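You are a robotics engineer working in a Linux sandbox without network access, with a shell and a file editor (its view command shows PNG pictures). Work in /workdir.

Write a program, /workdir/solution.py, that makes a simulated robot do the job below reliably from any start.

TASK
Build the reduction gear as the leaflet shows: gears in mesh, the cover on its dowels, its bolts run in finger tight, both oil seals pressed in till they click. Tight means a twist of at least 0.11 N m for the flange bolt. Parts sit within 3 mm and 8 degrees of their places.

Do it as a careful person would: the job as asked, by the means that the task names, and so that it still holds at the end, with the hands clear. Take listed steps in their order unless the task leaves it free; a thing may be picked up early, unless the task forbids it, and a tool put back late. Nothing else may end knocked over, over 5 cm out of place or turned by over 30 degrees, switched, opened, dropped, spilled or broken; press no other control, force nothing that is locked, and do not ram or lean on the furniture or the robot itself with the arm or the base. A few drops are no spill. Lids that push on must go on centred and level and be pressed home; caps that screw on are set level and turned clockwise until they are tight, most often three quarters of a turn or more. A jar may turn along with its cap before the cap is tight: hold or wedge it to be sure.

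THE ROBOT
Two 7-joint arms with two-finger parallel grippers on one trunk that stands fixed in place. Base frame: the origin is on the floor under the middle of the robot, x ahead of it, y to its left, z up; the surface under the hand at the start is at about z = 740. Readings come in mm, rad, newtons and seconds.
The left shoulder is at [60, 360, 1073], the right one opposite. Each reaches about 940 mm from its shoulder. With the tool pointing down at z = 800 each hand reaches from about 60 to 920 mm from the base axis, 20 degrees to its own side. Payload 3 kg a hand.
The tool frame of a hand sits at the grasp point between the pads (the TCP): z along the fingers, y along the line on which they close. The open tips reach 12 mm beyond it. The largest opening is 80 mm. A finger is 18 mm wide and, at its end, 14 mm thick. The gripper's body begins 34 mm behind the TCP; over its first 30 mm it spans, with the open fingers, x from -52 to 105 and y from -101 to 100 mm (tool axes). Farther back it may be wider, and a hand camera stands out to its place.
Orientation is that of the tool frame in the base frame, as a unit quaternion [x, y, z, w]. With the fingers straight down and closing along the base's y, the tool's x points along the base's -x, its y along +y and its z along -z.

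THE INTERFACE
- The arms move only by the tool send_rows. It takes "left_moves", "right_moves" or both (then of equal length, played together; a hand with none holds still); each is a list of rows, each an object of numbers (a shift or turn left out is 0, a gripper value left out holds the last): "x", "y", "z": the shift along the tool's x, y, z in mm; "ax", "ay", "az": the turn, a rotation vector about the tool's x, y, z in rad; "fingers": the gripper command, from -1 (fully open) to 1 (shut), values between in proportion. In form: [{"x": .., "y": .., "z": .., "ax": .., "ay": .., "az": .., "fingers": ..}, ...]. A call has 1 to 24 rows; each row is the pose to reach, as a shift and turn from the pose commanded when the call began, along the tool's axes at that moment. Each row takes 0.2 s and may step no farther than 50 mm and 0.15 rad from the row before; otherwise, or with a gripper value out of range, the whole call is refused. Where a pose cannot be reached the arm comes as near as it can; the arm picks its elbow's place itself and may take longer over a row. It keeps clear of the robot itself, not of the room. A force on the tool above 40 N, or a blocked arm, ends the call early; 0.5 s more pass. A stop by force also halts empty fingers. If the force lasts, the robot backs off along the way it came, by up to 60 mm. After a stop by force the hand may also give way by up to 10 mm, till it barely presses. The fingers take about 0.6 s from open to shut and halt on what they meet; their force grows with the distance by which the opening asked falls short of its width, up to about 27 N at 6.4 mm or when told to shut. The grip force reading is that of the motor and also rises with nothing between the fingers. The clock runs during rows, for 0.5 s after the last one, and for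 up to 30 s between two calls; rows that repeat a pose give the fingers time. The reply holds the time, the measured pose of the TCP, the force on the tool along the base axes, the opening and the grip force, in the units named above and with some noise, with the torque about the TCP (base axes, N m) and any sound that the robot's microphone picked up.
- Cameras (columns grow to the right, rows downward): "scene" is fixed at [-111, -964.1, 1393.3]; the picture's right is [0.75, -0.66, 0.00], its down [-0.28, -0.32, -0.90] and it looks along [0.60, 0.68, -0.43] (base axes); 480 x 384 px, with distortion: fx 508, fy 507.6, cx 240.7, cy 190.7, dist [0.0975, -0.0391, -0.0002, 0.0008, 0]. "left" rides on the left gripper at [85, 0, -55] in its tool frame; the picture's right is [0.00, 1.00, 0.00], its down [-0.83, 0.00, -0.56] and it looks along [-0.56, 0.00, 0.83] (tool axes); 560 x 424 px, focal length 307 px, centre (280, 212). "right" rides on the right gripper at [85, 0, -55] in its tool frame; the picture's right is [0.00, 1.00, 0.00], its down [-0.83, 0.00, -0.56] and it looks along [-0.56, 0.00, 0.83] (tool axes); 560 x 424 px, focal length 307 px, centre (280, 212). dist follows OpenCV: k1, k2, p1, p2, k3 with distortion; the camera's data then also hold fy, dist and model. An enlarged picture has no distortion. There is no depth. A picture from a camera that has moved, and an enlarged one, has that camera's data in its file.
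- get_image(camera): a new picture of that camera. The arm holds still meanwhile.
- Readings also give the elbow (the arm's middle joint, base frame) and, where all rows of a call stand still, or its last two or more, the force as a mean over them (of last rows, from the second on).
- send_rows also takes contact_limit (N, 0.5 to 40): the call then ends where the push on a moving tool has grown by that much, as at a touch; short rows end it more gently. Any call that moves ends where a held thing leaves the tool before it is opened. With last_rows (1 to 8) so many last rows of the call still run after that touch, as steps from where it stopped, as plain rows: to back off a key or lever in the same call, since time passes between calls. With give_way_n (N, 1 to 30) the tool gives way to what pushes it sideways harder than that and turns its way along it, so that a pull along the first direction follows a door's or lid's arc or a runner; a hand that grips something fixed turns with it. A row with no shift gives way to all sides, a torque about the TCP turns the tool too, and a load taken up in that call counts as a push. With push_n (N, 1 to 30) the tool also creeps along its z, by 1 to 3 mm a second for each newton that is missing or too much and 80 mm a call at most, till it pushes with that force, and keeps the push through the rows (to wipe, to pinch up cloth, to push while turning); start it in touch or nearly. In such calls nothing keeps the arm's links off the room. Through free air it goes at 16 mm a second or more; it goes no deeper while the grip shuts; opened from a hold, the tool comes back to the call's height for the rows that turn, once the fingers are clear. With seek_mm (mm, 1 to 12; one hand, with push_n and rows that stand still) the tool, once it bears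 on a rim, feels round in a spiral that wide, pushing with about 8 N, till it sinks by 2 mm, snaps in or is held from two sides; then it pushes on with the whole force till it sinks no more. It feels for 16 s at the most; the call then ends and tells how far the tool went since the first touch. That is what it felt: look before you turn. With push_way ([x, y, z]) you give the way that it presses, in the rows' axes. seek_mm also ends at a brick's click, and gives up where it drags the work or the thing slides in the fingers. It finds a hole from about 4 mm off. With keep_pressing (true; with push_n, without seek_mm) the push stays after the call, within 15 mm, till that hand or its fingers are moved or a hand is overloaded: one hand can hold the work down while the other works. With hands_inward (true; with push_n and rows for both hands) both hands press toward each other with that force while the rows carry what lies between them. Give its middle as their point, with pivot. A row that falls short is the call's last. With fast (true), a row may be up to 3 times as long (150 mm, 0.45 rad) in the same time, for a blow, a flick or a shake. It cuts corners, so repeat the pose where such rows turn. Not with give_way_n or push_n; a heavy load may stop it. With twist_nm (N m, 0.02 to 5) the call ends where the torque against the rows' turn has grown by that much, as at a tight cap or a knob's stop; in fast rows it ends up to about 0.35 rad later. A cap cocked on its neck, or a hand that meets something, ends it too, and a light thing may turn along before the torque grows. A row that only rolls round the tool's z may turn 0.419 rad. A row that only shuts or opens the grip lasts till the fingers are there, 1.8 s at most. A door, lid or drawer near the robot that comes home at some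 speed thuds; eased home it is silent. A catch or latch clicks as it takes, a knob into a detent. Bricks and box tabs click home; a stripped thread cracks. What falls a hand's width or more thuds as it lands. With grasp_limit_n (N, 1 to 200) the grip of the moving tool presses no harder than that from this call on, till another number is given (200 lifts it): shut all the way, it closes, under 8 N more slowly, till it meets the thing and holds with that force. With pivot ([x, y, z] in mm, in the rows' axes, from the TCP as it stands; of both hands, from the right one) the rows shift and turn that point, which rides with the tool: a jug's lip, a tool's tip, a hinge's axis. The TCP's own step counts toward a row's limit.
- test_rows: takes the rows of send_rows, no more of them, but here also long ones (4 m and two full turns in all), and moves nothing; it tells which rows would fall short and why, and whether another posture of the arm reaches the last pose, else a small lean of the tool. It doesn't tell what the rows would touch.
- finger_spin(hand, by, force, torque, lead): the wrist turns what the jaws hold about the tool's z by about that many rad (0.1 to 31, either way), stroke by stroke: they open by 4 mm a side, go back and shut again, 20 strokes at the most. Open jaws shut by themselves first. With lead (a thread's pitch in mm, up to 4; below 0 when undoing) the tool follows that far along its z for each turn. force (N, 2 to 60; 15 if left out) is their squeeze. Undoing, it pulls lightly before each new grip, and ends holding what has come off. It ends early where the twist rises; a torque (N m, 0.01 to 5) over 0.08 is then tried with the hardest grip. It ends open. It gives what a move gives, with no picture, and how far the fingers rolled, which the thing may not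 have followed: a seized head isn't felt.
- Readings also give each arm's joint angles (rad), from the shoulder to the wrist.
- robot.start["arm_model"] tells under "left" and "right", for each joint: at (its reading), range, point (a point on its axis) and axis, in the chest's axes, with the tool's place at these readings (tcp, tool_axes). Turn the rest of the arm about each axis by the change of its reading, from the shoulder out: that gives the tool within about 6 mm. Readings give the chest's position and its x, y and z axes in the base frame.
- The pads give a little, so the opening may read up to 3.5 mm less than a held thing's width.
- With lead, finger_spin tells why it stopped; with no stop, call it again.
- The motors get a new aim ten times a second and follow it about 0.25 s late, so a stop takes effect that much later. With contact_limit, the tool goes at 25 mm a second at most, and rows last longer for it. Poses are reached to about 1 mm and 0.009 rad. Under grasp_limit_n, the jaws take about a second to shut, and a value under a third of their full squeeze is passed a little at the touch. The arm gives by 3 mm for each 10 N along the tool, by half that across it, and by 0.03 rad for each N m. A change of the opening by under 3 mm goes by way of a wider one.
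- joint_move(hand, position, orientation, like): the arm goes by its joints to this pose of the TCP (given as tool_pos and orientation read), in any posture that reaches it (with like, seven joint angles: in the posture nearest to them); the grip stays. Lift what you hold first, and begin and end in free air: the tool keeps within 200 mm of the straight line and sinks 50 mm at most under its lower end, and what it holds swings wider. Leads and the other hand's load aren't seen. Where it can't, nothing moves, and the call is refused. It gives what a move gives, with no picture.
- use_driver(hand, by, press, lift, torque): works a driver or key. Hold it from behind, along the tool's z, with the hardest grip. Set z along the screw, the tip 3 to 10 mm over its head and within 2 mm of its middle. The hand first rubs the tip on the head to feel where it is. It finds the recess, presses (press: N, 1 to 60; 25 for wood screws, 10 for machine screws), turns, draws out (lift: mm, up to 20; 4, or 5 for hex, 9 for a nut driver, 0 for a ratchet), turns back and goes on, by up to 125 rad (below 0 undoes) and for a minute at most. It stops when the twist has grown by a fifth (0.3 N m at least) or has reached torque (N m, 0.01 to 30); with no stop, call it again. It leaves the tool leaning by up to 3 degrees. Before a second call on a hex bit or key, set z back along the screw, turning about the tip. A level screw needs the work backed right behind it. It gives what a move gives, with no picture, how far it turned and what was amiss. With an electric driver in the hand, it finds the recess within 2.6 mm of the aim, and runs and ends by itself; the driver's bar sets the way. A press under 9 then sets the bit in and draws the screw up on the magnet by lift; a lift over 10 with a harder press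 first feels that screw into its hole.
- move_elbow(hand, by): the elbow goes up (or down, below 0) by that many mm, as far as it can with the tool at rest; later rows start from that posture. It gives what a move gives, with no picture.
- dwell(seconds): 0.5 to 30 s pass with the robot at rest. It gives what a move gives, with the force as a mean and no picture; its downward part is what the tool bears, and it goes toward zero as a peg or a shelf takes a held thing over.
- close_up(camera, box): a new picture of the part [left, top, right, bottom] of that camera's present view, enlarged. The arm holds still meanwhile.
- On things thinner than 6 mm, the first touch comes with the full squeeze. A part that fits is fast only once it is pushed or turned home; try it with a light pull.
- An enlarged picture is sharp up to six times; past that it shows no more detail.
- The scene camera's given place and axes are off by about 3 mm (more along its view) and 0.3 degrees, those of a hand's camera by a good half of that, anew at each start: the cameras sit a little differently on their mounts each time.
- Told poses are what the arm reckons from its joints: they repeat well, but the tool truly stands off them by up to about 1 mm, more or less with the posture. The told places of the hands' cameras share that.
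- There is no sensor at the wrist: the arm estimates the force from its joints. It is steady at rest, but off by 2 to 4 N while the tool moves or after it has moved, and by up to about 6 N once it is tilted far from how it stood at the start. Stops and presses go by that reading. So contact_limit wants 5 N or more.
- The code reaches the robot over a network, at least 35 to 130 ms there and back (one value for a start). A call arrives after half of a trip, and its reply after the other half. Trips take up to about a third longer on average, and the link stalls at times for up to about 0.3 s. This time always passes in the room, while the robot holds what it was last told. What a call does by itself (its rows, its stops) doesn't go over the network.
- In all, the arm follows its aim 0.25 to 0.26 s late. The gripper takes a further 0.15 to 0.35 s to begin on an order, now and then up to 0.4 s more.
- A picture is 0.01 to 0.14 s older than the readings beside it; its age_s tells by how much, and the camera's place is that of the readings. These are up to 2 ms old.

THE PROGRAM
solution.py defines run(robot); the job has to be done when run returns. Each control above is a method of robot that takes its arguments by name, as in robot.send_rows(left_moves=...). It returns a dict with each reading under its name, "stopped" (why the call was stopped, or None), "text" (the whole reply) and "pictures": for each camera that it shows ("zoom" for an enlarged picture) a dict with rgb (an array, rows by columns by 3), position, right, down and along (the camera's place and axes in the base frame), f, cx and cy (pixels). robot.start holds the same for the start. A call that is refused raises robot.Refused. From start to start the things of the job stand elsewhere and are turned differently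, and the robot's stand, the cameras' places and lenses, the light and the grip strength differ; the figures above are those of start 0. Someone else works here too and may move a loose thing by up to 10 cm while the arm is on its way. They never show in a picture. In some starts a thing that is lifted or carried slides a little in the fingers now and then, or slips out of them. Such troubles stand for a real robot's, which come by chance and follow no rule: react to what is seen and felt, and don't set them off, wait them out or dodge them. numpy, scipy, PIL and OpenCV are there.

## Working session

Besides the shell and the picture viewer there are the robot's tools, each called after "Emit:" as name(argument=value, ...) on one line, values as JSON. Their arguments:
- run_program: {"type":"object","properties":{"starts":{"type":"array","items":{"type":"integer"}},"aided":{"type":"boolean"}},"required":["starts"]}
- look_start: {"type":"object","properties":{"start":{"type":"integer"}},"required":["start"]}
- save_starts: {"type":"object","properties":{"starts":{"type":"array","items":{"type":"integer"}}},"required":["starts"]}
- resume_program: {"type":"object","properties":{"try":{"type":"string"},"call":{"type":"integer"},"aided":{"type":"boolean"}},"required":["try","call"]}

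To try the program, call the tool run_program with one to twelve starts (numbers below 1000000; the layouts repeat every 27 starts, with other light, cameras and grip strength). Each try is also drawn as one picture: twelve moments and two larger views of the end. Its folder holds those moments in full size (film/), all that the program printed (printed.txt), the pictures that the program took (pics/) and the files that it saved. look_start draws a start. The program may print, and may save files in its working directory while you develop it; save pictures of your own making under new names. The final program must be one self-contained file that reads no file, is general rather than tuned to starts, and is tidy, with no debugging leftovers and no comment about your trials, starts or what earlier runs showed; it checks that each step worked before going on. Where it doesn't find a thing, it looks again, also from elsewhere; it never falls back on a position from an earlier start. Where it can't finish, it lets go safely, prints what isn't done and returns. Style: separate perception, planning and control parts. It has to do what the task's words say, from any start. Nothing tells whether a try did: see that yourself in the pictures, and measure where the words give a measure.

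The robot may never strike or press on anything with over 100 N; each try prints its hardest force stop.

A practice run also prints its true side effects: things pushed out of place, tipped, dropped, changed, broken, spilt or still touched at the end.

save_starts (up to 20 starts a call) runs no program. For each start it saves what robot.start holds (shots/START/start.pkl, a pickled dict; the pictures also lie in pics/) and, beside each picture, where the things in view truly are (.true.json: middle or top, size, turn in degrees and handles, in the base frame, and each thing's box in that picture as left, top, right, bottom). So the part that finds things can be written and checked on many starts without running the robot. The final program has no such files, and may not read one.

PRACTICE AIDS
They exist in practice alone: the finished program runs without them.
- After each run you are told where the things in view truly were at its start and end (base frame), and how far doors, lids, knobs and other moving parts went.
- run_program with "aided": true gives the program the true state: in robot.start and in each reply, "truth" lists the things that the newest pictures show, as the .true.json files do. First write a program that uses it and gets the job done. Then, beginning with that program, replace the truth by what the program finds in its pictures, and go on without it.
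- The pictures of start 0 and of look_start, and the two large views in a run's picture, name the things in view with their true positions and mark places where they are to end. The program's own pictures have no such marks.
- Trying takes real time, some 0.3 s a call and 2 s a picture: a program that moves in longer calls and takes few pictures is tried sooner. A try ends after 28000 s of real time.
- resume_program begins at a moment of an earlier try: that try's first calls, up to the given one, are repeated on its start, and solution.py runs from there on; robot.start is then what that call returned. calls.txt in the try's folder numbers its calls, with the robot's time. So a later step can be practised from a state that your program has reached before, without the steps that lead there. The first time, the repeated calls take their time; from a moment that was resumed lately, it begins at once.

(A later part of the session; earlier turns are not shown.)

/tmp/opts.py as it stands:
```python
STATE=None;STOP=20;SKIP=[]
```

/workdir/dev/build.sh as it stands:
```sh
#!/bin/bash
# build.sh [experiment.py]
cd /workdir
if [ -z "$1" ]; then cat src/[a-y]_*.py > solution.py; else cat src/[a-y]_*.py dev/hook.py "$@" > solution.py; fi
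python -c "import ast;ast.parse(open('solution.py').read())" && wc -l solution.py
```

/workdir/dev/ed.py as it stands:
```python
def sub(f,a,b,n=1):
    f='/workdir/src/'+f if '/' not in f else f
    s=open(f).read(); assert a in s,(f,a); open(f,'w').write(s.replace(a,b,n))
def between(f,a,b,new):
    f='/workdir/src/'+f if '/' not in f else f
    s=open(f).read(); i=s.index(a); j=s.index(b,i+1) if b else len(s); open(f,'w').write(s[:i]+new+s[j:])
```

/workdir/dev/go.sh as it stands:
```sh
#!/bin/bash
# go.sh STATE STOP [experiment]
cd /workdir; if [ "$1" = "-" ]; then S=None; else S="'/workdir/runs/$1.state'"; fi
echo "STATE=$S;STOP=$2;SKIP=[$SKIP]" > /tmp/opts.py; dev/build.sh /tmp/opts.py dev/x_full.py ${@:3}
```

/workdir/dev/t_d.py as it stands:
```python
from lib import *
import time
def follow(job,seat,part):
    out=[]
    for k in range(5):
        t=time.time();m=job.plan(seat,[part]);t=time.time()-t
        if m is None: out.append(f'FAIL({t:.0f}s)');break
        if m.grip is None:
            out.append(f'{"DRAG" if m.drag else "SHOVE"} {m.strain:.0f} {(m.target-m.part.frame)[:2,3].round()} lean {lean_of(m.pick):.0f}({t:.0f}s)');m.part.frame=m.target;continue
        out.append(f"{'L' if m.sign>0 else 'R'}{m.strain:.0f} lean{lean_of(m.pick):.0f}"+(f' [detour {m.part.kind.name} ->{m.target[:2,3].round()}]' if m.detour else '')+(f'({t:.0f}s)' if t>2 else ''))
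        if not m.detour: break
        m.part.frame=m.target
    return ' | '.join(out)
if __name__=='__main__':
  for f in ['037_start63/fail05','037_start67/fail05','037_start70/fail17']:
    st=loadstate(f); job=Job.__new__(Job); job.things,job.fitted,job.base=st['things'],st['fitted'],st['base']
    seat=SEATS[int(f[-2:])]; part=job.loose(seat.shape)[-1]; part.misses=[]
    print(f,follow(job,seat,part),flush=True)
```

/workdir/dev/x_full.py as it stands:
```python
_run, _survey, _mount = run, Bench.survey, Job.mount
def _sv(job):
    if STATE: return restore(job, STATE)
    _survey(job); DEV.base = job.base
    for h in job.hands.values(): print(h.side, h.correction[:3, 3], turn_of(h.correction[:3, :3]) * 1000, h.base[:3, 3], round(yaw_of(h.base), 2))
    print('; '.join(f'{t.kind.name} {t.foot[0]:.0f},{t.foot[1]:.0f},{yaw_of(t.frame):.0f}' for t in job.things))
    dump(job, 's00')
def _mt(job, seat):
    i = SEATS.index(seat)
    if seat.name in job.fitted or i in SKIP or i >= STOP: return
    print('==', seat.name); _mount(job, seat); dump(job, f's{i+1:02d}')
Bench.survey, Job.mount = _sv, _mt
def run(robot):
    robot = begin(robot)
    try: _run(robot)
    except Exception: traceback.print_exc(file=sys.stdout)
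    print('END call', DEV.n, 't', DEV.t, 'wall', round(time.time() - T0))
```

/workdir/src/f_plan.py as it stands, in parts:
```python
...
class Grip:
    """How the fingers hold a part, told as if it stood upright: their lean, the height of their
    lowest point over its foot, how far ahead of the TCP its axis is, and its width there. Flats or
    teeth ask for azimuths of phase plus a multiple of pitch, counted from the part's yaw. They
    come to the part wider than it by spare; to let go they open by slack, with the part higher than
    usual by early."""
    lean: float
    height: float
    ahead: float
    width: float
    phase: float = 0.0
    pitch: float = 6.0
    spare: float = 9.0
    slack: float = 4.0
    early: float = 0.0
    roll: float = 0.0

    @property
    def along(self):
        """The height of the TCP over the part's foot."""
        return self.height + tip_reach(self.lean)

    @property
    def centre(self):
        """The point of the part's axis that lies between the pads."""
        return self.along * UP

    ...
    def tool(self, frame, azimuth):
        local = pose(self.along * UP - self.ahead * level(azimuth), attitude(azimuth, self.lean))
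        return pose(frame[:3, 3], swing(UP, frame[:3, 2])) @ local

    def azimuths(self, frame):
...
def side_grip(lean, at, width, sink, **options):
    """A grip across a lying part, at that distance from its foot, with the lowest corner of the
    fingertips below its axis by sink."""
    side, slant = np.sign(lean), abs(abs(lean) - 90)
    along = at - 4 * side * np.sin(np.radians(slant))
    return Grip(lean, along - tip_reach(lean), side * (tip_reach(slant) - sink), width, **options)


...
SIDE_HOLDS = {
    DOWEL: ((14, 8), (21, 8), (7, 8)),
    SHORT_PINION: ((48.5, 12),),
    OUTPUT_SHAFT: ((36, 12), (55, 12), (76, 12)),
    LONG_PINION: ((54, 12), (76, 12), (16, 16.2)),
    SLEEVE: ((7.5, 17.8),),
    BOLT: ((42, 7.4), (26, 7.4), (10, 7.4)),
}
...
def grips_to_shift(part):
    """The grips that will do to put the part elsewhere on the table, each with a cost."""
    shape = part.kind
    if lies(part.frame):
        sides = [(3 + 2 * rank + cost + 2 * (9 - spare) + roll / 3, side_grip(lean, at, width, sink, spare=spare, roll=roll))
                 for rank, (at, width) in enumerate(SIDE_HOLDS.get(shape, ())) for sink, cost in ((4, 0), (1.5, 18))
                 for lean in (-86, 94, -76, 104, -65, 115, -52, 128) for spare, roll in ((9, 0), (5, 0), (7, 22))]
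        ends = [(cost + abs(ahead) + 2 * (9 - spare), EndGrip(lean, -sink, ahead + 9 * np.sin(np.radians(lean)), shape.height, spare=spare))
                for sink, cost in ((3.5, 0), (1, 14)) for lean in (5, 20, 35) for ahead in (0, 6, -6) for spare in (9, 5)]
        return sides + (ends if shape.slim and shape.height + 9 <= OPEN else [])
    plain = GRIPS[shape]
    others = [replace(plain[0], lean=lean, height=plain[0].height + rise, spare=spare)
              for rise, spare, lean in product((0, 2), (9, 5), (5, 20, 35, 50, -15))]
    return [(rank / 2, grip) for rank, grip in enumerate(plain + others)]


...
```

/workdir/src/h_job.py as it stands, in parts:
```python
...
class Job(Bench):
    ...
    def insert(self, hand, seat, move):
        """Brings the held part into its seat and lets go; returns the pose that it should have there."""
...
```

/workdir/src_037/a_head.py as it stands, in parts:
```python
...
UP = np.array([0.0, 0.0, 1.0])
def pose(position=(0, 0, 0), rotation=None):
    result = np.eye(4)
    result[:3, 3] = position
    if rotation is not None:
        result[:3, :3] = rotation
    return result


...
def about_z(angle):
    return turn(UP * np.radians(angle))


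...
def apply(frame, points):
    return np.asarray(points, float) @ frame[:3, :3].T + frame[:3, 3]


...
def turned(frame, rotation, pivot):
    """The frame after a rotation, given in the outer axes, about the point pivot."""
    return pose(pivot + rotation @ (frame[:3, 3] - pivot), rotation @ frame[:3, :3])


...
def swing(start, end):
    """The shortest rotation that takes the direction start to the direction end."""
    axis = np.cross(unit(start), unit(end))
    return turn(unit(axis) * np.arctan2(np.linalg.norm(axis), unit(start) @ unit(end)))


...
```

```bash
cd /workdir; python - <<'E'
import sys; sys.path.insert(0,'dev')
from ed import *
sub('f_plan.py','''    come to the part wider than it by spare; to let go they open by slack, with the part higher than
    usual by early."""''','''    come to the part wider than it by spare; to let go they open by slack, with the part higher than
    usual by early. A lying part may be taken askew by skew, as the closing fingers swing it round."""''')
sub('f_plan.py','''    roll: float = 0.0

''','''    roll: float = 0.0
    skew: float = 0.0

''')
sub('f_plan.py','''        return pose(frame[:3, 3], swing(UP, frame[:3, 2])) @ local
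''','''        square = pose(frame[:3, 3], swing(UP, frame[:3, 2])) @ local
        return turned(square, about_z(self.skew), apply(frame, self.centre)) if self.skew else square
''')
sub('f_plan.py','SHORT_PINION: ((48.5, 12),),','SHORT_PINION: ((48.5, 12), (18.5, 27.6)),')
between('f_plan.py','        sides = [(3 + 2 * rank','        ends = [','''        styles = [(0, {}), (8, dict(spare=5)), (11, dict(spare=7, roll=22)),
                  *[(16, dict(spare=18, roll=11, skew=skew)) for skew in (-28, 28)]]
        sides = [(3 + 2 * rank + cost + extra, side_grip(lean, at, width, sink, **style))
                 for rank, (at, width) in enumerate(SIDE_HOLDS.get(shape, ())) for sink, cost in ((4, 0), (1.5, 18))
                 for lean in (-86, 94, -76, 104, -65, 115, -52, 128) for extra, style in styles]
''')
E
cd dev; time python t_d.py
```

```text
037_start63/fail05 L79 lean-1 [detour short pinion shaft ->[767. 194.]] | L32 lean53
037_start67/fail05 SHOVE 23 [20. 25.] lean 20(13s) | L47 lean53 [detour short pinion shaft ->[708. 204.]] | L35 lean54
037_start70/fail17 FAIL(47s)
real	1m2.876s
user	1m2.949s
sys	0m0.098s
```

```bash
cd /workdir; python - <<'E'
import sys; sys.path.insert(0,'dev')
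from ed import *
sub('f_plan.py','BOLT: ((42, 7.4), (26, 7.4), (10, 7.4)),','BOLT: ((42, 7.4), (26, 7.4), (10, 7.4), (61, 17.2)),')
E
cd dev; sed -i "s/\['037_start63\/fail05','037_start67\/fail05','037_start70\/fail17'\]/['037_start70\/fail17','037_start63\/fail17','037_start65\/fail17']/" t_d.py; time python t_d.py
```

```text
037_start70/fail17 R110 lean-2 [detour bolt ->[678. -64.]](3s) | L27 lean45
037_start63/fail17 FAIL(20s)
037_start65/fail17 FAIL(8s)
real	0m32.906s
user	0m32.840s
sys	0m0.175s
```

```bash
cd /workdir; grep -n "STATE\|DROPPED\|FAILED" runs/037_start63/log.txt runs/037_start67/log.txt | cut -c1-170 | grep -n "05\|04\|fail" ; grep -n "dowel" runs/037_start70/log.txt | cut -c1-170 | head -30; ls runs/037_start70 | grep -v "^v\|^search\|state$"
```

```text
6:runs/037_start63/log.txt:83:STATE s04 call 192 t 283.5 wall 405
7:runs/037_start63/log.txt:95:STATE s05 call 215 t 315.4 wall 438
8:runs/037_start63/log.txt:102:DROPPED short pinion shaft row 3 of 9 from [831.78 191.78 744.39] near [804.07  55.22 849.41]
10:runs/037_start63/log.txt:126:STATE fail05 call 265 t 492.9 wall 812
15:runs/037_start63/log.txt:200:STATE s16 call 504 t 909.2 wall 1250
19:runs/037_start63/log.txt:238:STATE fail17 call 688 t 1299.6 wall 1791
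26:runs/037_start67/log.txt:77:STATE s04 call 185 t 305.5 wall 433
27:runs/037_start67/log.txt:89:STATE s05 call 209 t 342.6 wall 472
30:runs/037_start67/log.txt:111:STATE fail05 call 244 t 442.8 wall 671
37:runs/037_start67/log.txt:190:STATE fail15 call 381 t 665.9 wall 928
4:base and its clamps 790,0,0; fixture 790,-5,0; leaflet 967,111,6; bolt rack 742,-224,15; bolt 730,-177,15; bolt 742,-224,15; bolt 755,-270,15; dowel rack 575,-75,-6; do
43:== left dowel
44:  v0110_13 standing dowel 0.69 [-213.77  -52.85  -19.14] yaw -5.9 tilt [0.02 0.03]
45:  plan left dowel strain 24.4 lean 18 pick -24 place -52 
49:DROPPED dowel row 2 of 11 from [576.17 -52.03 744.3 ] near [673.15   2.95 816.71]
50:left dowel: dropped on purpose
54:  v0132_14 stray dowel 0.35 [-216.25  -51.84  -37.64] yaw -3.2 tilt [ 4.51 -1.75]
56:  v0136_15 stray dowel 0.50 [-129.41   -6.33  -20.61] yaw -65.3 tilt [-51.21 -25.67]
57:  v0136_16 refine dowel 0.38 [-129.39   -6.29  -19.47] yaw -62.9 tilt [-51.02 -26.08]
59:  v0140_17 stray dowel 0.47 [-129.54   -6.54  -20.57] yaw -65.2 tilt [-51.08 -25.93]
60:  v0140_18 refine dowel 0.36 [-129.48   -6.53  -19.48] yaw -63.0 tilt [-51.04 -26.04]
61:  plan left dowel strain 23.6 lean 20 pick -63 place -23 DETOUR to [660.48  12.88 744.  ]
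68:  v0154_19 stray dowel 0.53 [-127.48   10.77  -17.03] yaw -24.5 tilt [-24.15 -51.42]
69:  v0154_20 refine dowel 0.48 [-128.02   10.83  -19.43] yaw -23.5 tilt [-22.81 -52.56]
70:  plan left dowel strain 37.0 lean -40 pick 66 place 116 
74:  v0161_21 held dowel 0.73 moved [-0.21 -0.31 -0.3 ] turned [-0.99 -1.05 -0.  ] gap 6.7
78:  v0171_23 seated dowel 0.20 [ -0.9   72.45 -14.59] yaw 21.0 tilt [ 0.15 -0.43]
79:  v0173_24 seated dowel 0.11 [ -0.89  72.43 -14.33] yaw 21.0 tilt [ 0.36 -0.45]
80:left dowel: the dowel is not in its seat
82:  v0176_25 seated dowel 0.83 [  0.08  71.47 -13.55] yaw -0.0 tilt [0.18 0.11]
83:  v0177_26 seated dowel 0.83 [  0.08  71.49 -13.69] yaw -0.0 tilt [0.12 0.15]
85:== near dowel
86:  v0183_27 standing dowel 0.72 [-218.1   -97.24  -19.19] yaw -5.9 tilt [-0.02  0.  ]
87:  plan right dowel strain 22.4 lean 18 pick 12 place -4 
91:  v0191_28 held dowel 0.65 moved [-0.23  0.21  0.01] turned [0.16 0.22 0.  ] gap 6.7
95:  v0199_30 seated dowel 0.69 [-43.96 -19.81 -13.93] yaw -22.2 tilt [-0.13 -0.03]
calls.txt
film
film.png
log.txt
pics
printed.txt
solution.py
```

```bash
cd /workdir; sed -n 96,200p runs/037_start70/log.txt | grep -v "lower err\|gap .* ->" | cut -c1-190
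```

```text
STATE s05 call 202 t 326.8 wall 446
== middle shaft
  v0205_31 standing short pinion shaft 0.59 [  9.12 203.27 -19.89] yaw 2.6 tilt [ 0.12 -0.04]
  plan left short pinion shaft strain 23.8 lean 16 pick 3 place -12 
  v0212_32 held short pinion shaft 0.51 moved [ 0.17 -0.05  0.35] turned [-0.39 -0.33 -0.28] gap 11.4
  v0213_33 refine bearing 0.76 [-0.18 -0.25 -4.42] yaw -6.1 tilt [ 0.16 -0.03]
  v0220_34 seated short pinion shaft 0.57 [ 0.17 -0.11 -4.35] yaw -72.2 tilt [ 0.51 -0.  ]
STATE s06 call 223 t 354.0 wall 478
== output shaft
  v0225_35 standing output shaft 0.56 [ 21.53 262.6  -19.03] yaw -3.8 tilt [0.15 0.02]
  plan left output shaft strain 22.8 lean 16 pick 8 place -12 
  v0232_36 held output shaft 0.50 moved [-0.05 -0.06 -0.08] turned [-0.09 -0.06  4.39] gap 11.5
  v0233_37 refine bearing 0.75 [  0.31 -38.48  -4.67] yaw -40.1 tilt [ 0.1  -0.02]
  v0240_38 seated output shaft 0.66 [  0.32 -38.02  -4.15] yaw -1.9 tilt [ 0.2  -0.05]
STATE s07 call 243 t 379.1 wall 506
== lower gear
  v0245_39 standing gear 0.03 [-161.83  378.94  -23.43] yaw 156.2 tilt [0.18 0.02]
lower gear: the gear is not where it was
  search0257 left guesses 2 4 s [645. 452. 748.] | [655. 452. 748.]
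     middle [646.01 452.86 746.62] axis [0.01 0.02 1.  ]
  v0261_40 stray gear 0.57 [-144.54  451.99  -24.31] yaw 4.4 tilt [0.69 0.92]
  v0261_41 refine gear 0.51 [-144.16  452.37  -23.49] yaw 4.3 tilt [0.01 0.  ]
     middle [646.04 452.89 746.87] axis [0.01 0.01 1.  ]
  v0265_42 stray gear 0.61 [-144.47  452.05  -24.07] yaw 87.4 tilt [0.37 0.72]
  v0265_43 refine gear 0.57 [-144.25  452.38  -23.49] yaw 87.5 tilt [0.   0.01]
  plan left gear strain 39.3 lean 38 pick 101 place -49 
  v0273_44 held gear 0.80 moved [ 0.04 -0.07  1.  ] turned [-0.17 -0.09  0.04] gap 54.7
  v0274_45 refine output shaft 0.00 [  0.  -38.3  -5. ] yaw -2.1 tilt [0. 0.]
  v0281_46 seated gear 0.71 [ -0.33 -38.03   9.45] yaw 116.7 tilt [-0.7   0.39]
STATE s08 call 284 t 481.2 wall 763
== upper gear
  v0286_47 standing gear 0.65 [-78.97 375.54 -23.07] yaw 111.3 tilt [ 0.01 -0.01]
  plan left gear strain 25.8 lean 22 pick 56 place -53 
  v0293_48 held gear 0.72 moved [-0.03 -0.    0.28] turned [ 0.06 -0.09 -0.42] gap 54.9
  v0294_49 refine short pinion shaft 0.52 [ 0.16 -0.15 -4.01] yaw -73.2 tilt [0.06 0.16]
  v0301_50 seated gear 0.75 [ 0.14  0.02 24.05] yaw 2.7 tilt [-0.1  -0.16]
STATE s09 call 304 t 510.2 wall 793
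== sleeve
  v0308_51 standing sleeve 0.90 [ -41.85 -331.15  -22.91] yaw 0.1 tilt [-0.04  0.03]
  plan right sleeve strain 29.7 lean 30 pick 30 place 8 
  v0316_52 held sleeve 0.80 moved [-0.9   0.19  0.44] turned [ 0.02  0.15 -0.  ] gap 16.8
  v0317_53 refine output shaft 0.79 [ -0.31 -37.96  -4.49] yaw -4.7 tilt [0.02 0.01]
  v0324_54 seated sleeve 0.88 [ -0.32 -38.07  23.32] yaw -22.1 tilt [-0.1  -0.04]
STATE s10 call 327 t 550.2 wall 832
== input shaft
  v0330_55 standing long pinion shaft 0.77 [ 34.83 324.43 -20.13] yaw 2.4 tilt [0.19 0.04]
  plan left long pinion shaft strain 22.3 lean 16 pick 9 place 1 
DROPPED long pinion shaft row 9 of 13 from [824.48 323.94 744.15] near [791.21  39.21 887.94]
input shaft: dropped on purpose
  v0339_56 seated long pinion shaft 0.10 [ 0.01 38.32 -0.09] yaw -5.7 tilt [-2.3  -0.11]
  v0341_57 seated long pinion shaft 0.22 [ 0.19 38.19 -8.08] yaw -16.4 tilt [-0.21  0.06]
  v0343_58 seated long pinion shaft 0.09 [ 0.01 38.29 -0.15] yaw -11.9 tilt [-0.76 -0.9 ]
  search0353 left guesses 4 4 s [961.  46. 754.] | [961.  46. 754.] | [755.  94. 764.] | [753.  96. 764.]
     middle [841.64 313.24 763.64] axis [ 0.22  0.95 -0.2 ]
  v0357_59 stray long pinion shaft 0.19 [ 41.84 270.77   9.15] yaw -26.3 tilt [12.39 54.71]
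     middle [958.9   42.43 753.33] axis [-0.26 -0.95 -0.16]
  v0361_60 stray long pinion shaft 0.50 [180.14  83.82  -2.98] yaw -23.9 tilt [-14.72 -54.59]
  v0361_61 refine long pinion shaft 0.48 [180.7   83.54  -4.32] yaw -23.5 tilt [-15.1  -54.62]
  plan_step NONE 88 s
  plan_step NONE 130 s
FAILED input shaft no arm can bring the long pinion shaft to its place
STATE fail10 call 362 t 667.1 wall 1250
== upper middle bearing
  v0364_62 standing bearing 0.81 [-55.71 303.21 -23.18] yaw 0.1 tilt [-0.05 -0.01]
  plan left bearing strain 22.5 lean 15 pick 12 place -36 
  v0371_63 held bearing 0.75 moved [ 0.08 -0.06  0.09] turned [-0.06 -0.16  0.  ] gap 30.2
  v0372_64 refine short pinion shaft 0.71 [ 0.53 -0.15 -4.03] yaw -72.5 tilt [-0.14  0.14]
  v0379_65 seated bearing 0.73 [ 0.47 -0.23 38.65] yaw -48.2 tilt [ 0.22 -0.08]
STATE s12 call 382 t 692.4 wall 1276
== upper output bearing
```

View /workdir/runs/037_start70/film.png

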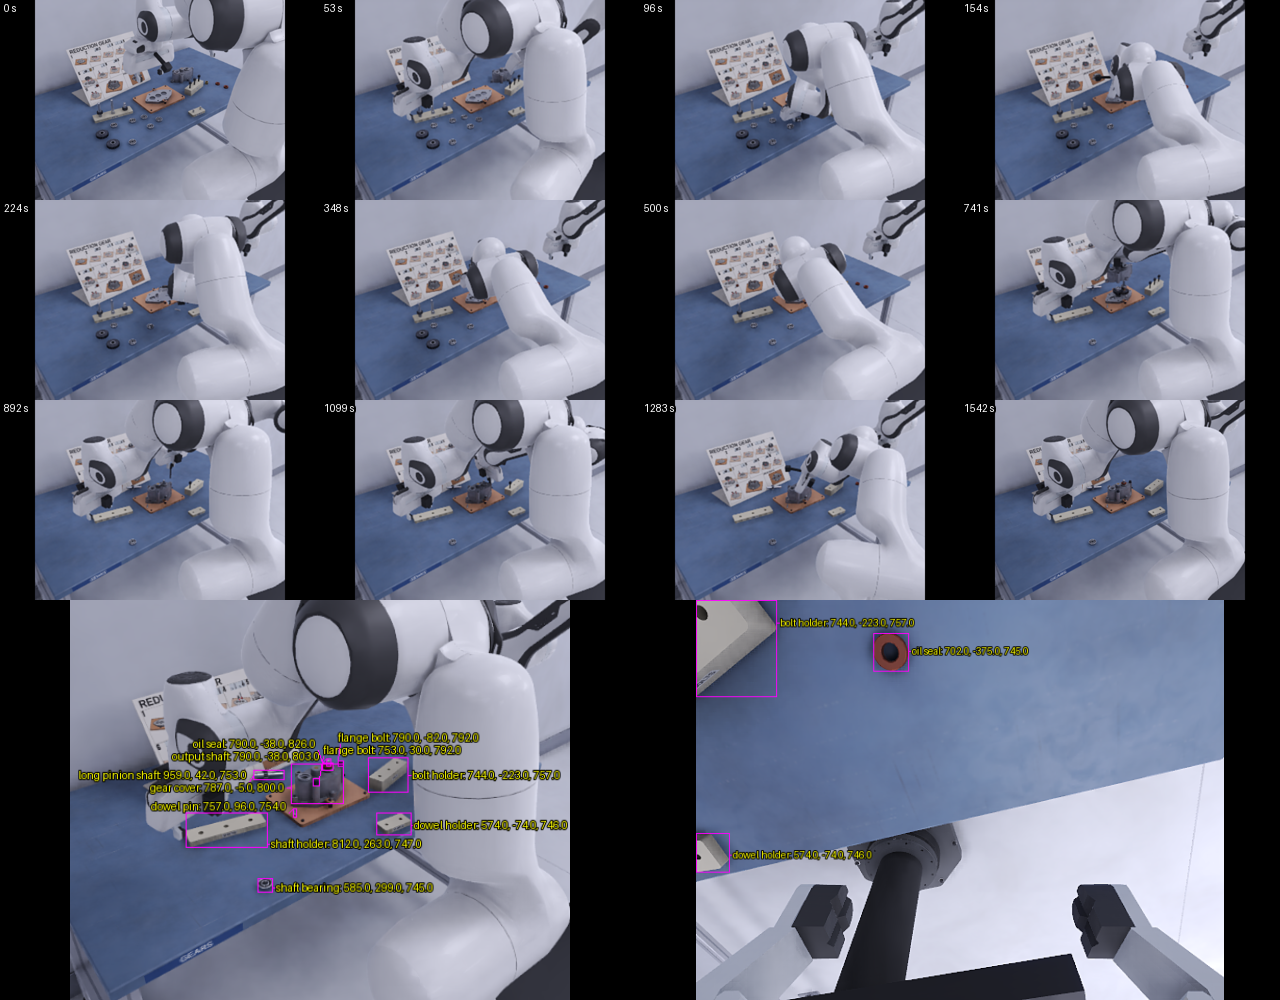

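```bash
cd /workdir; dev/go.sh 037_start63/fail05 6
```

```text
2489 solution.py
```

Emit:
resume_program(try="037_start63", call=265)

```text
start 63: the program ran to its end; ended at 611 s after 39 calls; force stops 0; side effects: none; picture: runs/038_start63/film.png
truly, at the start (base frame, mm): shaft bearing middle [645.0, 170.0, 745.0], turned -102.0 degrees; shaft bearing middle [743.0, 175.0, 745.0], turned -99.0 degrees; shaft bearing middle [573.0, 114.0, 745.0], turned -59.0 degrees; shaft bearing middle [718.0, 236.0, 745.0], turned -96.0 degrees; shaft bearing middle [614.0, 249.0, 745.0], turned -83.0 degrees; shaft bearing middle [685.0, 293.0, 745.0], turned -76.0 degrees; long pinion shaft middle [843.0, 315.0, 788.0], turned -95.0 degrees; short pinion shaft middle [832.0, 192.0, 771.0], turned -95.0 degrees; output shaft middle [838.0, 253.0, 788.0], turned -95.0 degrees; large gear middle [705.0, 438.0, 747.0], turned -108.0 degrees; large gear middle [921.0, 385.0, 747.0], turned -95.0 degrees; spacer sleeve middle [735.0, -378.0, 747.0], turned -112.0 degrees; gear cover middle [876.0, -256.0, 776.0], turned -88.0 degrees; dowel pin middle [654.0, -89.0, 758.0], turned -68.0 degrees; dowel pin middle [670.0, -130.0, 758.0], turned -68.0 degrees; flange bolt middle [742.0, -190.0, 779.0], turned -69.0 degrees
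truly, at the end (base frame, mm): shaft bearing middle [790.0, 38.0, 764.0], turned -58.0 degrees; shaft bearing middle [790.0, 0.0, 764.0], turned -111.0 degrees; shaft bearing middle [790.0, -38.0, 764.0], turned -142.0 degrees; short pinion shaft middle [790.0, 0.0, 786.0], turned -156.0 degrees; large gear middle [705.0, 438.0, 747.0], turned -108.0 degrees; spacer sleeve middle [735.0, -378.0, 747.0], turned -112.0 degrees; gear cover middle [876.0, -256.0, 776.0], turned -88.0 degrees; dowel pin middle [790.0, 72.0, 764.0], turned -136.0 degrees; dowel pin middle [746.0, -20.0, 764.0], turned -76.0 degrees; flange bolt middle [742.0, -190.0, 779.0], turned -69.0 degrees; flange bolt middle [759.0, -235.0, 779.0], turned -69.0 degrees; flange bolt middle [776.0, -280.0, 779.0], turned -69.0 degrees; oil seal middle [604.0, -317.0, 745.0], turned -85.0 degrees; oil seal middle [662.0, -410.0, 745.0], turned -60.0 degrees; bolt holder middle [759.0, -235.0, 757.0], turned -69.0 degrees; shaft holder middle [838.0, 254.0, 747.0], turned -95.0 degrees
```

```bash
cd /workdir; cut -c1-200 runs/038_start63/log.txt; dev/go.sh 037_start67/fail05 6
```

```text
== middle shaft
     middle [836.61 130.61 751.66] axis [ 0.07  0.97 -0.25]
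  v0269_0 stray short pinion shaft 0.51 [ 44.67 104.77  -5.66] yaw -49.6 tilt [ 4.   55.31]
  v0269_1 refine short pinion shaft 0.50 [ 44.75 104.89  -4.87] yaw -49.4 tilt [ 3.95 55.33]
  plan left short pinion shaft strain 74.1 lean 104 pick 61 place 181 DETOUR to [677.98 101.19 759.09]
  271 lower err [ 0.11 -0.28  0.19] F [ 0.  -0.7 -0.6] j [ 0.53  1.26 -0.44  0.94  0.61  0.86 -2.05] bend 45
  272 lower err [ 0.01 -0.08  0.09] F [-1.1  0.3 -0.5] j [ 0.52  1.27 -0.44  0.94  0.61  0.85 -2.04] bend 45
  273 gap 0 -> 27.4 gf 28.2 F [-1.   0.3 -0.2]
  277 lower err [ 0.06 -0.21  0.1 ] F [ 1.5 -1.2  0.2] j [ 1.18  1.1  -0.86  1.63  0.78  0.9   0.07] bend 43
  278 gap 31.6 -> 31.4 gf 0.1 F [ 1.1 -1.   0.3]
     middle [654.33  90.02 752.33] axis [-0.86 -0.44 -0.26]
  v0284_2 stray short pinion shaft 0.51 [-113.35  101.79   -4.58] yaw -48.0 tilt [-49.16 -25.21]
  v0284_3 refine short pinion shaft 0.50 [-113.31  101.81   -4.81] yaw -48.7 tilt [-49.33 -25.36]
  plan left short pinion shaft strain 32.6 lean -51 pick 27 place 84 
  286 lower err [ 0.16 -0.24  0.11] F [ 1.2  0.1 -0.1] j [ 1.57  1.29 -0.99  2.04  0.01  0.07 -1.52] bend 48
  287 lower err [ 0.06 -0.24 -0.19] F [ 1.7 -1.6  1.6] j [ 1.57  1.3  -0.98  2.04  0.01  0.07 -1.52] bend 48
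  288 gap 0 -> 11.1 gf 28.0 F [ 1.2 -1.6  1.8]
  v0291_4 held short pinion shaft 0.57 moved [-0.01  0.02  0.03] turned [-0.19  0.1  -0.43] gap 11.1
  v0292_5 refine bearing 0.67 [-0.29 -0.19 -5.06] yaw -12.0 tilt [0.02 0.05]
  296 lower err [ 0.2  -0.02 -0.18] F [-3.1 -1.4  1. ] j [ 0.3   1.22 -0.01  0.92  1.05  1.09 -1.94] bend 62
  297 gap 16.0 -> 15.9 gf 0.2 F [-2.6 -1.4  2.3]
  v0300_6 seated short pinion shaft 0.55 [-0.04 -0.46 -3.84] yaw -51.4 tilt [ 0.17 -0.16]
STATE s06 call 303 t 607.4 wall 139
Not done: lower middle bearing, lower output bearing, lower input bearing, left dowel, near dowel, output shaft, lower gear, upper gear, sleeve, input shaft, upper middle bearing, upper output bearing
END call 304 t 610.6 wall 141
2489 solution.py
```

Emit:
resume_program(try="037_start67", call=244)

```text
start 67: the program ran to its end; ended at 628 s after 48 calls; force stops 0; side effects: none; picture: runs/039_start67/film.png
truly, at the start (base frame, mm): shaft bearing middle [584.0, 61.0, 745.0], turned -108.0 degrees; shaft bearing middle [612.0, 117.0, 745.0], turned -86.0 degrees; shaft bearing middle [647.0, 245.0, 745.0], turned -73.0 degrees; shaft bearing middle [660.0, 180.0, 745.0], turned -73.0 degrees; shaft bearing middle [735.0, 253.0, 745.0], turned -90.0 degrees; shaft bearing middle [602.0, 171.0, 745.0], turned -91.0 degrees; long pinion shaft middle [804.0, 304.0, 788.0], turned -87.0 degrees; short pinion shaft middle [810.0, 180.0, 771.0], turned -87.0 degrees; output shaft middle [807.0, 242.0, 788.0], turned -87.0 degrees; large gear middle [675.0, 387.0, 747.0], turned -117.0 degrees; large gear middle [915.0, 415.0, 747.0], turned -79.0 degrees; spacer sleeve middle [800.0, -382.0, 747.0], turned -95.0 degrees; gear cover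 middle [854.0, -254.0, 776.0], turned -120.0 degrees; dowel pin middle [700.0, -180.0, 758.0], turned -117.0 degrees; dowel pin middle [680.0, -219.0, 758.0], turned -117.0 degrees; flange bolt middle [723.0, -329.0, 779.0], turned -97.0 degrees
truly, at the end (base frame, mm): shaft bearing middle [790.0, 38.0, 764.0], turned -54.0 degrees; shaft bearing middle [612.0, 117.0, 745.0], turned -86.0 degrees; shaft bearing middle [790.0, -38.0, 764.0], turned -125.0 degrees; shaft bearing middle [790.0, 0.0, 764.0], turned -84.0 degrees; shaft bearing middle [735.0, 253.0, 745.0], turned -90.0 degrees; shaft bearing middle [578.0, 233.0, 745.0], turned -85.0 degrees; long pinion shaft middle [804.0, 304.0, 788.0], turned -87.0 degrees; short pinion shaft middle [790.0, 0.0, 786.0], turned -32.0 degrees; output shaft middle [807.0, 242.0, 788.0], turned -87.0 degrees; large gear middle [675.0, 387.0, 747.0], turned -117.0 degrees; large gear middle [915.0, 415.0, 747.0], turned -79.0 degrees; spacer sleeve middle [800.0, -382.0, 747.0], turned -95.0 degrees; gear cover middle [854.0, -254.0, 776.0], turned -120.0 degrees; dowel pin middle [790.0, 71.0, 764.0], turned -124.0 degrees; dowel pin middle [746.0, -20.0, 764.0], turned -123.0 degrees; flange bolt middle [723.0, -329.0, 779.0], turned -97.0 degrees
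```

```bash
cd /workdir; cut -c1-170 runs/039_start67/log.txt | grep -v "lower err"; cp -r src src_039; awk 'length>120 {print FILENAME":"FNR": "$0}' src/*.py; which flake8 pyflakes pylint ruff black pycodestyle
```

```text
== middle shaft
  plan_step  16 s
     middle [848.15 150.02 752.24] axis [-0.58 -0.76 -0.28]
  v0248_0 stray short pinion shaft 0.53 [ 73.19 169.5   -4.29] yaw -47.7 tilt [-33.56 -43.64]
  v0248_1 refine short pinion shaft 0.51 [ 73.29 169.54  -4.75] yaw -46.9 tilt [-33.93 -43.88]
  plan_step  13 s
  SHOVE left short pinion shaft strain 22.4 by [19.52 25.36  0.  ] from [819.29 119.27 769.38]
     middle [857.58 160.19 751.62] axis [-0.54 -0.8  -0.27]
  v0258_2 stray short pinion shaft 0.53 [ 81.61 180.5   -5.2 ] yaw -78.8 tilt [-31.32 -45.48]
  v0258_3 refine short pinion shaft 0.50 [ 81.71 180.73  -4.77] yaw -77.2 tilt [-31.53 -45.63]
  plan left short pinion shaft strain 69.8 lean 35 pick -35 place 5 DETOUR to [652.55 205.44 759.09]
  262 gap 0 -> 52.1 gf 21.9 F [-0.8  0.2  0.5]
  267 gap 56.8 -> 57.1 gf 0.1 F [ 0.6  0.4 -0.5]
     middle [654.84 179.41 751.99] axis [ 0.1  -0.96 -0.27]
  v0272_4 stray short pinion shaft 0.48 [-138.52  204.91   -4.83] yaw 2.1 tilt [  6.   -54.92]
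  v0272_5 refine short pinion shaft 0.47 [-138.45  204.94   -4.74] yaw 2.6 tilt [  6.24 -55.12]
  plan left short pinion shaft strain 37.0 lean -51 pick 96 place 88 
  276 gap 0 -> 11.1 gf 21.8 F [1.2 1.9 0. ]
  v0279_6 held short pinion shaft 0.53 moved [ 0.02  0.16 -0.15] turned [-0.63 -0.05  0.84] gap 11.1
  v0280_7 refine bearing 0.69 [-0.1  -0.48 -4.82] yaw -12.2 tilt [-0.03  0.02]
  285 gap 16.0 -> 16.1 gf 0.1 F [-1.5  1.1  1. ]
  v0288_8 seated short pinion shaft 0.54 [-0.2  -0.2  -3.83] yaw 72.8 tilt [-0.03  0.09]
STATE s06 call 291 t 625.0 wall 254
Not done: lower middle bearing, lower output bearing, lower input bearing, left dowel, near dowel, output shaft, lower gear, upper gear, sleeve, input shaft, upper middle
END call 292 t 628.2 wall 256
src/c_parts.py:55:          SHORT_PINION: Shape("flats of the pinion", [SHORT_PINION.solids[2], Lathe([(0, 38), (6, 38, 0), (6, 51.8, 0), (0, 51.8)])], 60)}
src/c_parts.py:58: FIXTURE = Furniture("fixture", [Block((84.5, 117.5), 5, 10.5), *[disc(5, 16, at) for at in product((-72, 72), (-105, 105))]])
src/c_parts.py:74:              for half_x, inner, outer, back, front in ((9, 0, 14.5, -6, 12), (10.5, 6, 20.5, -16, -6), (11.5, 7, 26.5, -34, -16))
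src/d_vision.py:273:     return np.array([(x, y, 0) for x in span(reach, step) for y in span(reach, step) if np.hypot(x, y) <= reach + step / 2])
src/e_survey.py:96:         if fit.score > least and all(apart(fit.frame[:3, 3], other.frame[:3, 3]) > 1.6 * shape.radius for other in found):
src/e_survey.py:119:             taken = [other.blocks[0].outside(apply(inverse(frame), fit.frame[:3, 3])[:2]) < 10 for other, frame in found.items()]
src/e_survey.py:149:     return frame @ upright((0, 0, 0), pitches[np.argmin(np.abs(wrap(yaw_of(frame) + pitches - yaw_of(flats.frame), 60)))])
src/e_survey.py:194:     tilts, nods = (np.array([turned(frame, turn(np.radians(tilt)), shape.middle) for frame in spun(np.eye(4), spins) for tilt in grid])
src/e_survey.py:235:     still = refine([view], shape, frame, Belief(frame, (0.2, 0.4, 0.4), (0.5, 0.3, spin), pivot, axes), reaches=(4, 3, 2, 2, 2))
src/e_survey.py:238:     slid = best_fit([view], shape, swung, np.outer(range(-8, 3), UP), 1, Belief(frame, (0.7, 0.4, 3), (1, 4, spin), pivot, axes))
src/f_plan.py:115:         blocks = [Block((run * (high - low) / 2, wide * radius), 0, tall * radius + max(rise * low, rise * high), (run * (low + high) / 2, 0))
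src/f_plan.py:132:         self.corners = np.reshape([apply(frame, corners_of(*block.bounds)) for block, frame, *_ in self.blocks], (-1, 8, 3))
src/f_plan.py:292:     ways = [(scene.strain(tool, grip.opening, sign) + part.doubt(tool), part, azimuth, tool) for part, azimuth, tool in tools]
src/f_plan.py:365:         return any(ways_to_pick(there, [moved], grip, sign, 50) for cost, grip in grips if cost < 10 for sign in (LEFT, RIGHT))
src/f_plan.py:375:             ways = sorted((start for sign in signs for start in starts(angle, sign) if start[0] < 90), key=lambda start: start[0])
src/f_plan.py:455:     *[Seat(f"upper {axis} bearing", BEARING, AXES[axis], 37.5, 47.5, LONG_TOP, f"{axis} shaft") for axis in ("output", "input")],
src/f_plan.py:504:         ends = [(cost + abs(ahead) + 2 * (9 - spare), EndGrip(lean, -sink, ahead + 9 * np.sin(np.radians(lean)), shape.height, spare=spare))
src/f_plan.py:505:                 for sink, cost in ((3.5, 0), (1, 14)) for lean in (5, 20, 35) for ahead in (0, 6, -6) for spare in (9, 5)]
src/f_plan.py:549:         move = plan_detour(things, parts[0], grips_to_shift(parts[0]), lambda _, stop: apart(stop.foot, parts[0].foot) > 40, signs)
src/h_job.py:29:         built_on = [mount for mount in things if mount.kind is MOUNT and any(apart(part.foot, mount.foot) < 85 for part in new)]
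src/h_job.py:126:         for azimuth, lean, distance, y in ((-40, 34, 190, 0), (0, 30, 240, -85), (0, 15, 240, 85), (45, 15, 195, 0), (110, 5, 200, 25)):
src/h_job.py:168:                 self.things += [Thing(rack, frame)] + [part for part in parts if self.lacks(part.kind) and not self.knows(part)]
src/h_job.py:169:             elif apart(known.foot, frame[:3, 3]) > 8 and any(view.covers(frame[:3, 3], rack.blocks[0].half[1]) for view in views):
src/h_job.py:174:         found = [Thing(shape, fit.frame, stray=stray) for shape in (BEARING, GEAR, SEAL, SLEEVE) for fit in spot(views, shape)]
src/h_job.py:180:             in_plain_sight = part.foot[2] < TABLE + 3 and any(view.covers(part.foot, part.kind.radius + 8) for view in views)
src/h_job.py:190:         holes += [apply(rack.frame, (0, y, 0)) for rack in self.things if rack.kind in RACKS for _, y in rack.kind.slots]
src/h_job.py:208:         floor = Scene([thing for thing in self.things if thing is not part]).tops([apply(fit.frame, shape.middle)])[0, 2]
src/h_job.py:262:         way_out = UP * (part.kind.radius + 8) if lies(part.frame) else part.frame[:3, 2] * (part.kind.height - grip.height + 3)
src/h_job.py:377:         trials = [shifted(goal, 1.3 * level(angle)) for angle in (0, 180, 60, 240, 120, 300)] if high > depth - 3 else []
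src/h_job.py:379:             twists = [turned(goal, about_z(side * twist), entry[:3, 3]) for twist in (2.5, 5, 8, 12) for side in (1, -1)]
src/h_job.py:483:         stance = plan_stance([thing for thing in self.things if thing is not bolt], feet, GRIPS[BOLT], BOLT_GAP, span(35, 5))
src/h_job.py:558:             move = (strays and self.plan(seat, strays[:1])) or self.plan(seat, [part for part in parts if not part.stray] or parts[-1:])which: no flake8 in (/usr/local/sbin:/usr/local/bin:/usr/sbin:/usr/bin:/sbin:/bin)
which: no pyflakes in (/usr/local/sbin:/usr/local/bin:/usr/sbin:/usr/bin:/sbin:/bin)
which: no pylint in (/usr/local/sbin:/usr/local/bin:/usr/sbin:/usr/bin:/sbin:/bin)
which: no ruff in (/usr/local/sbin:/usr/local/bin:/usr/sbin:/usr/bin:/sbin:/bin)
which: no black in (/usr/local/sbin:/usr/local/bin:/usr/sbin:/usr/bin:/sbin:/bin)
which: no pycodestyle in (/usr/local/sbin:/usr/local/bin:/usr/sbin:/usr/bin:/sbin:/bin)
```

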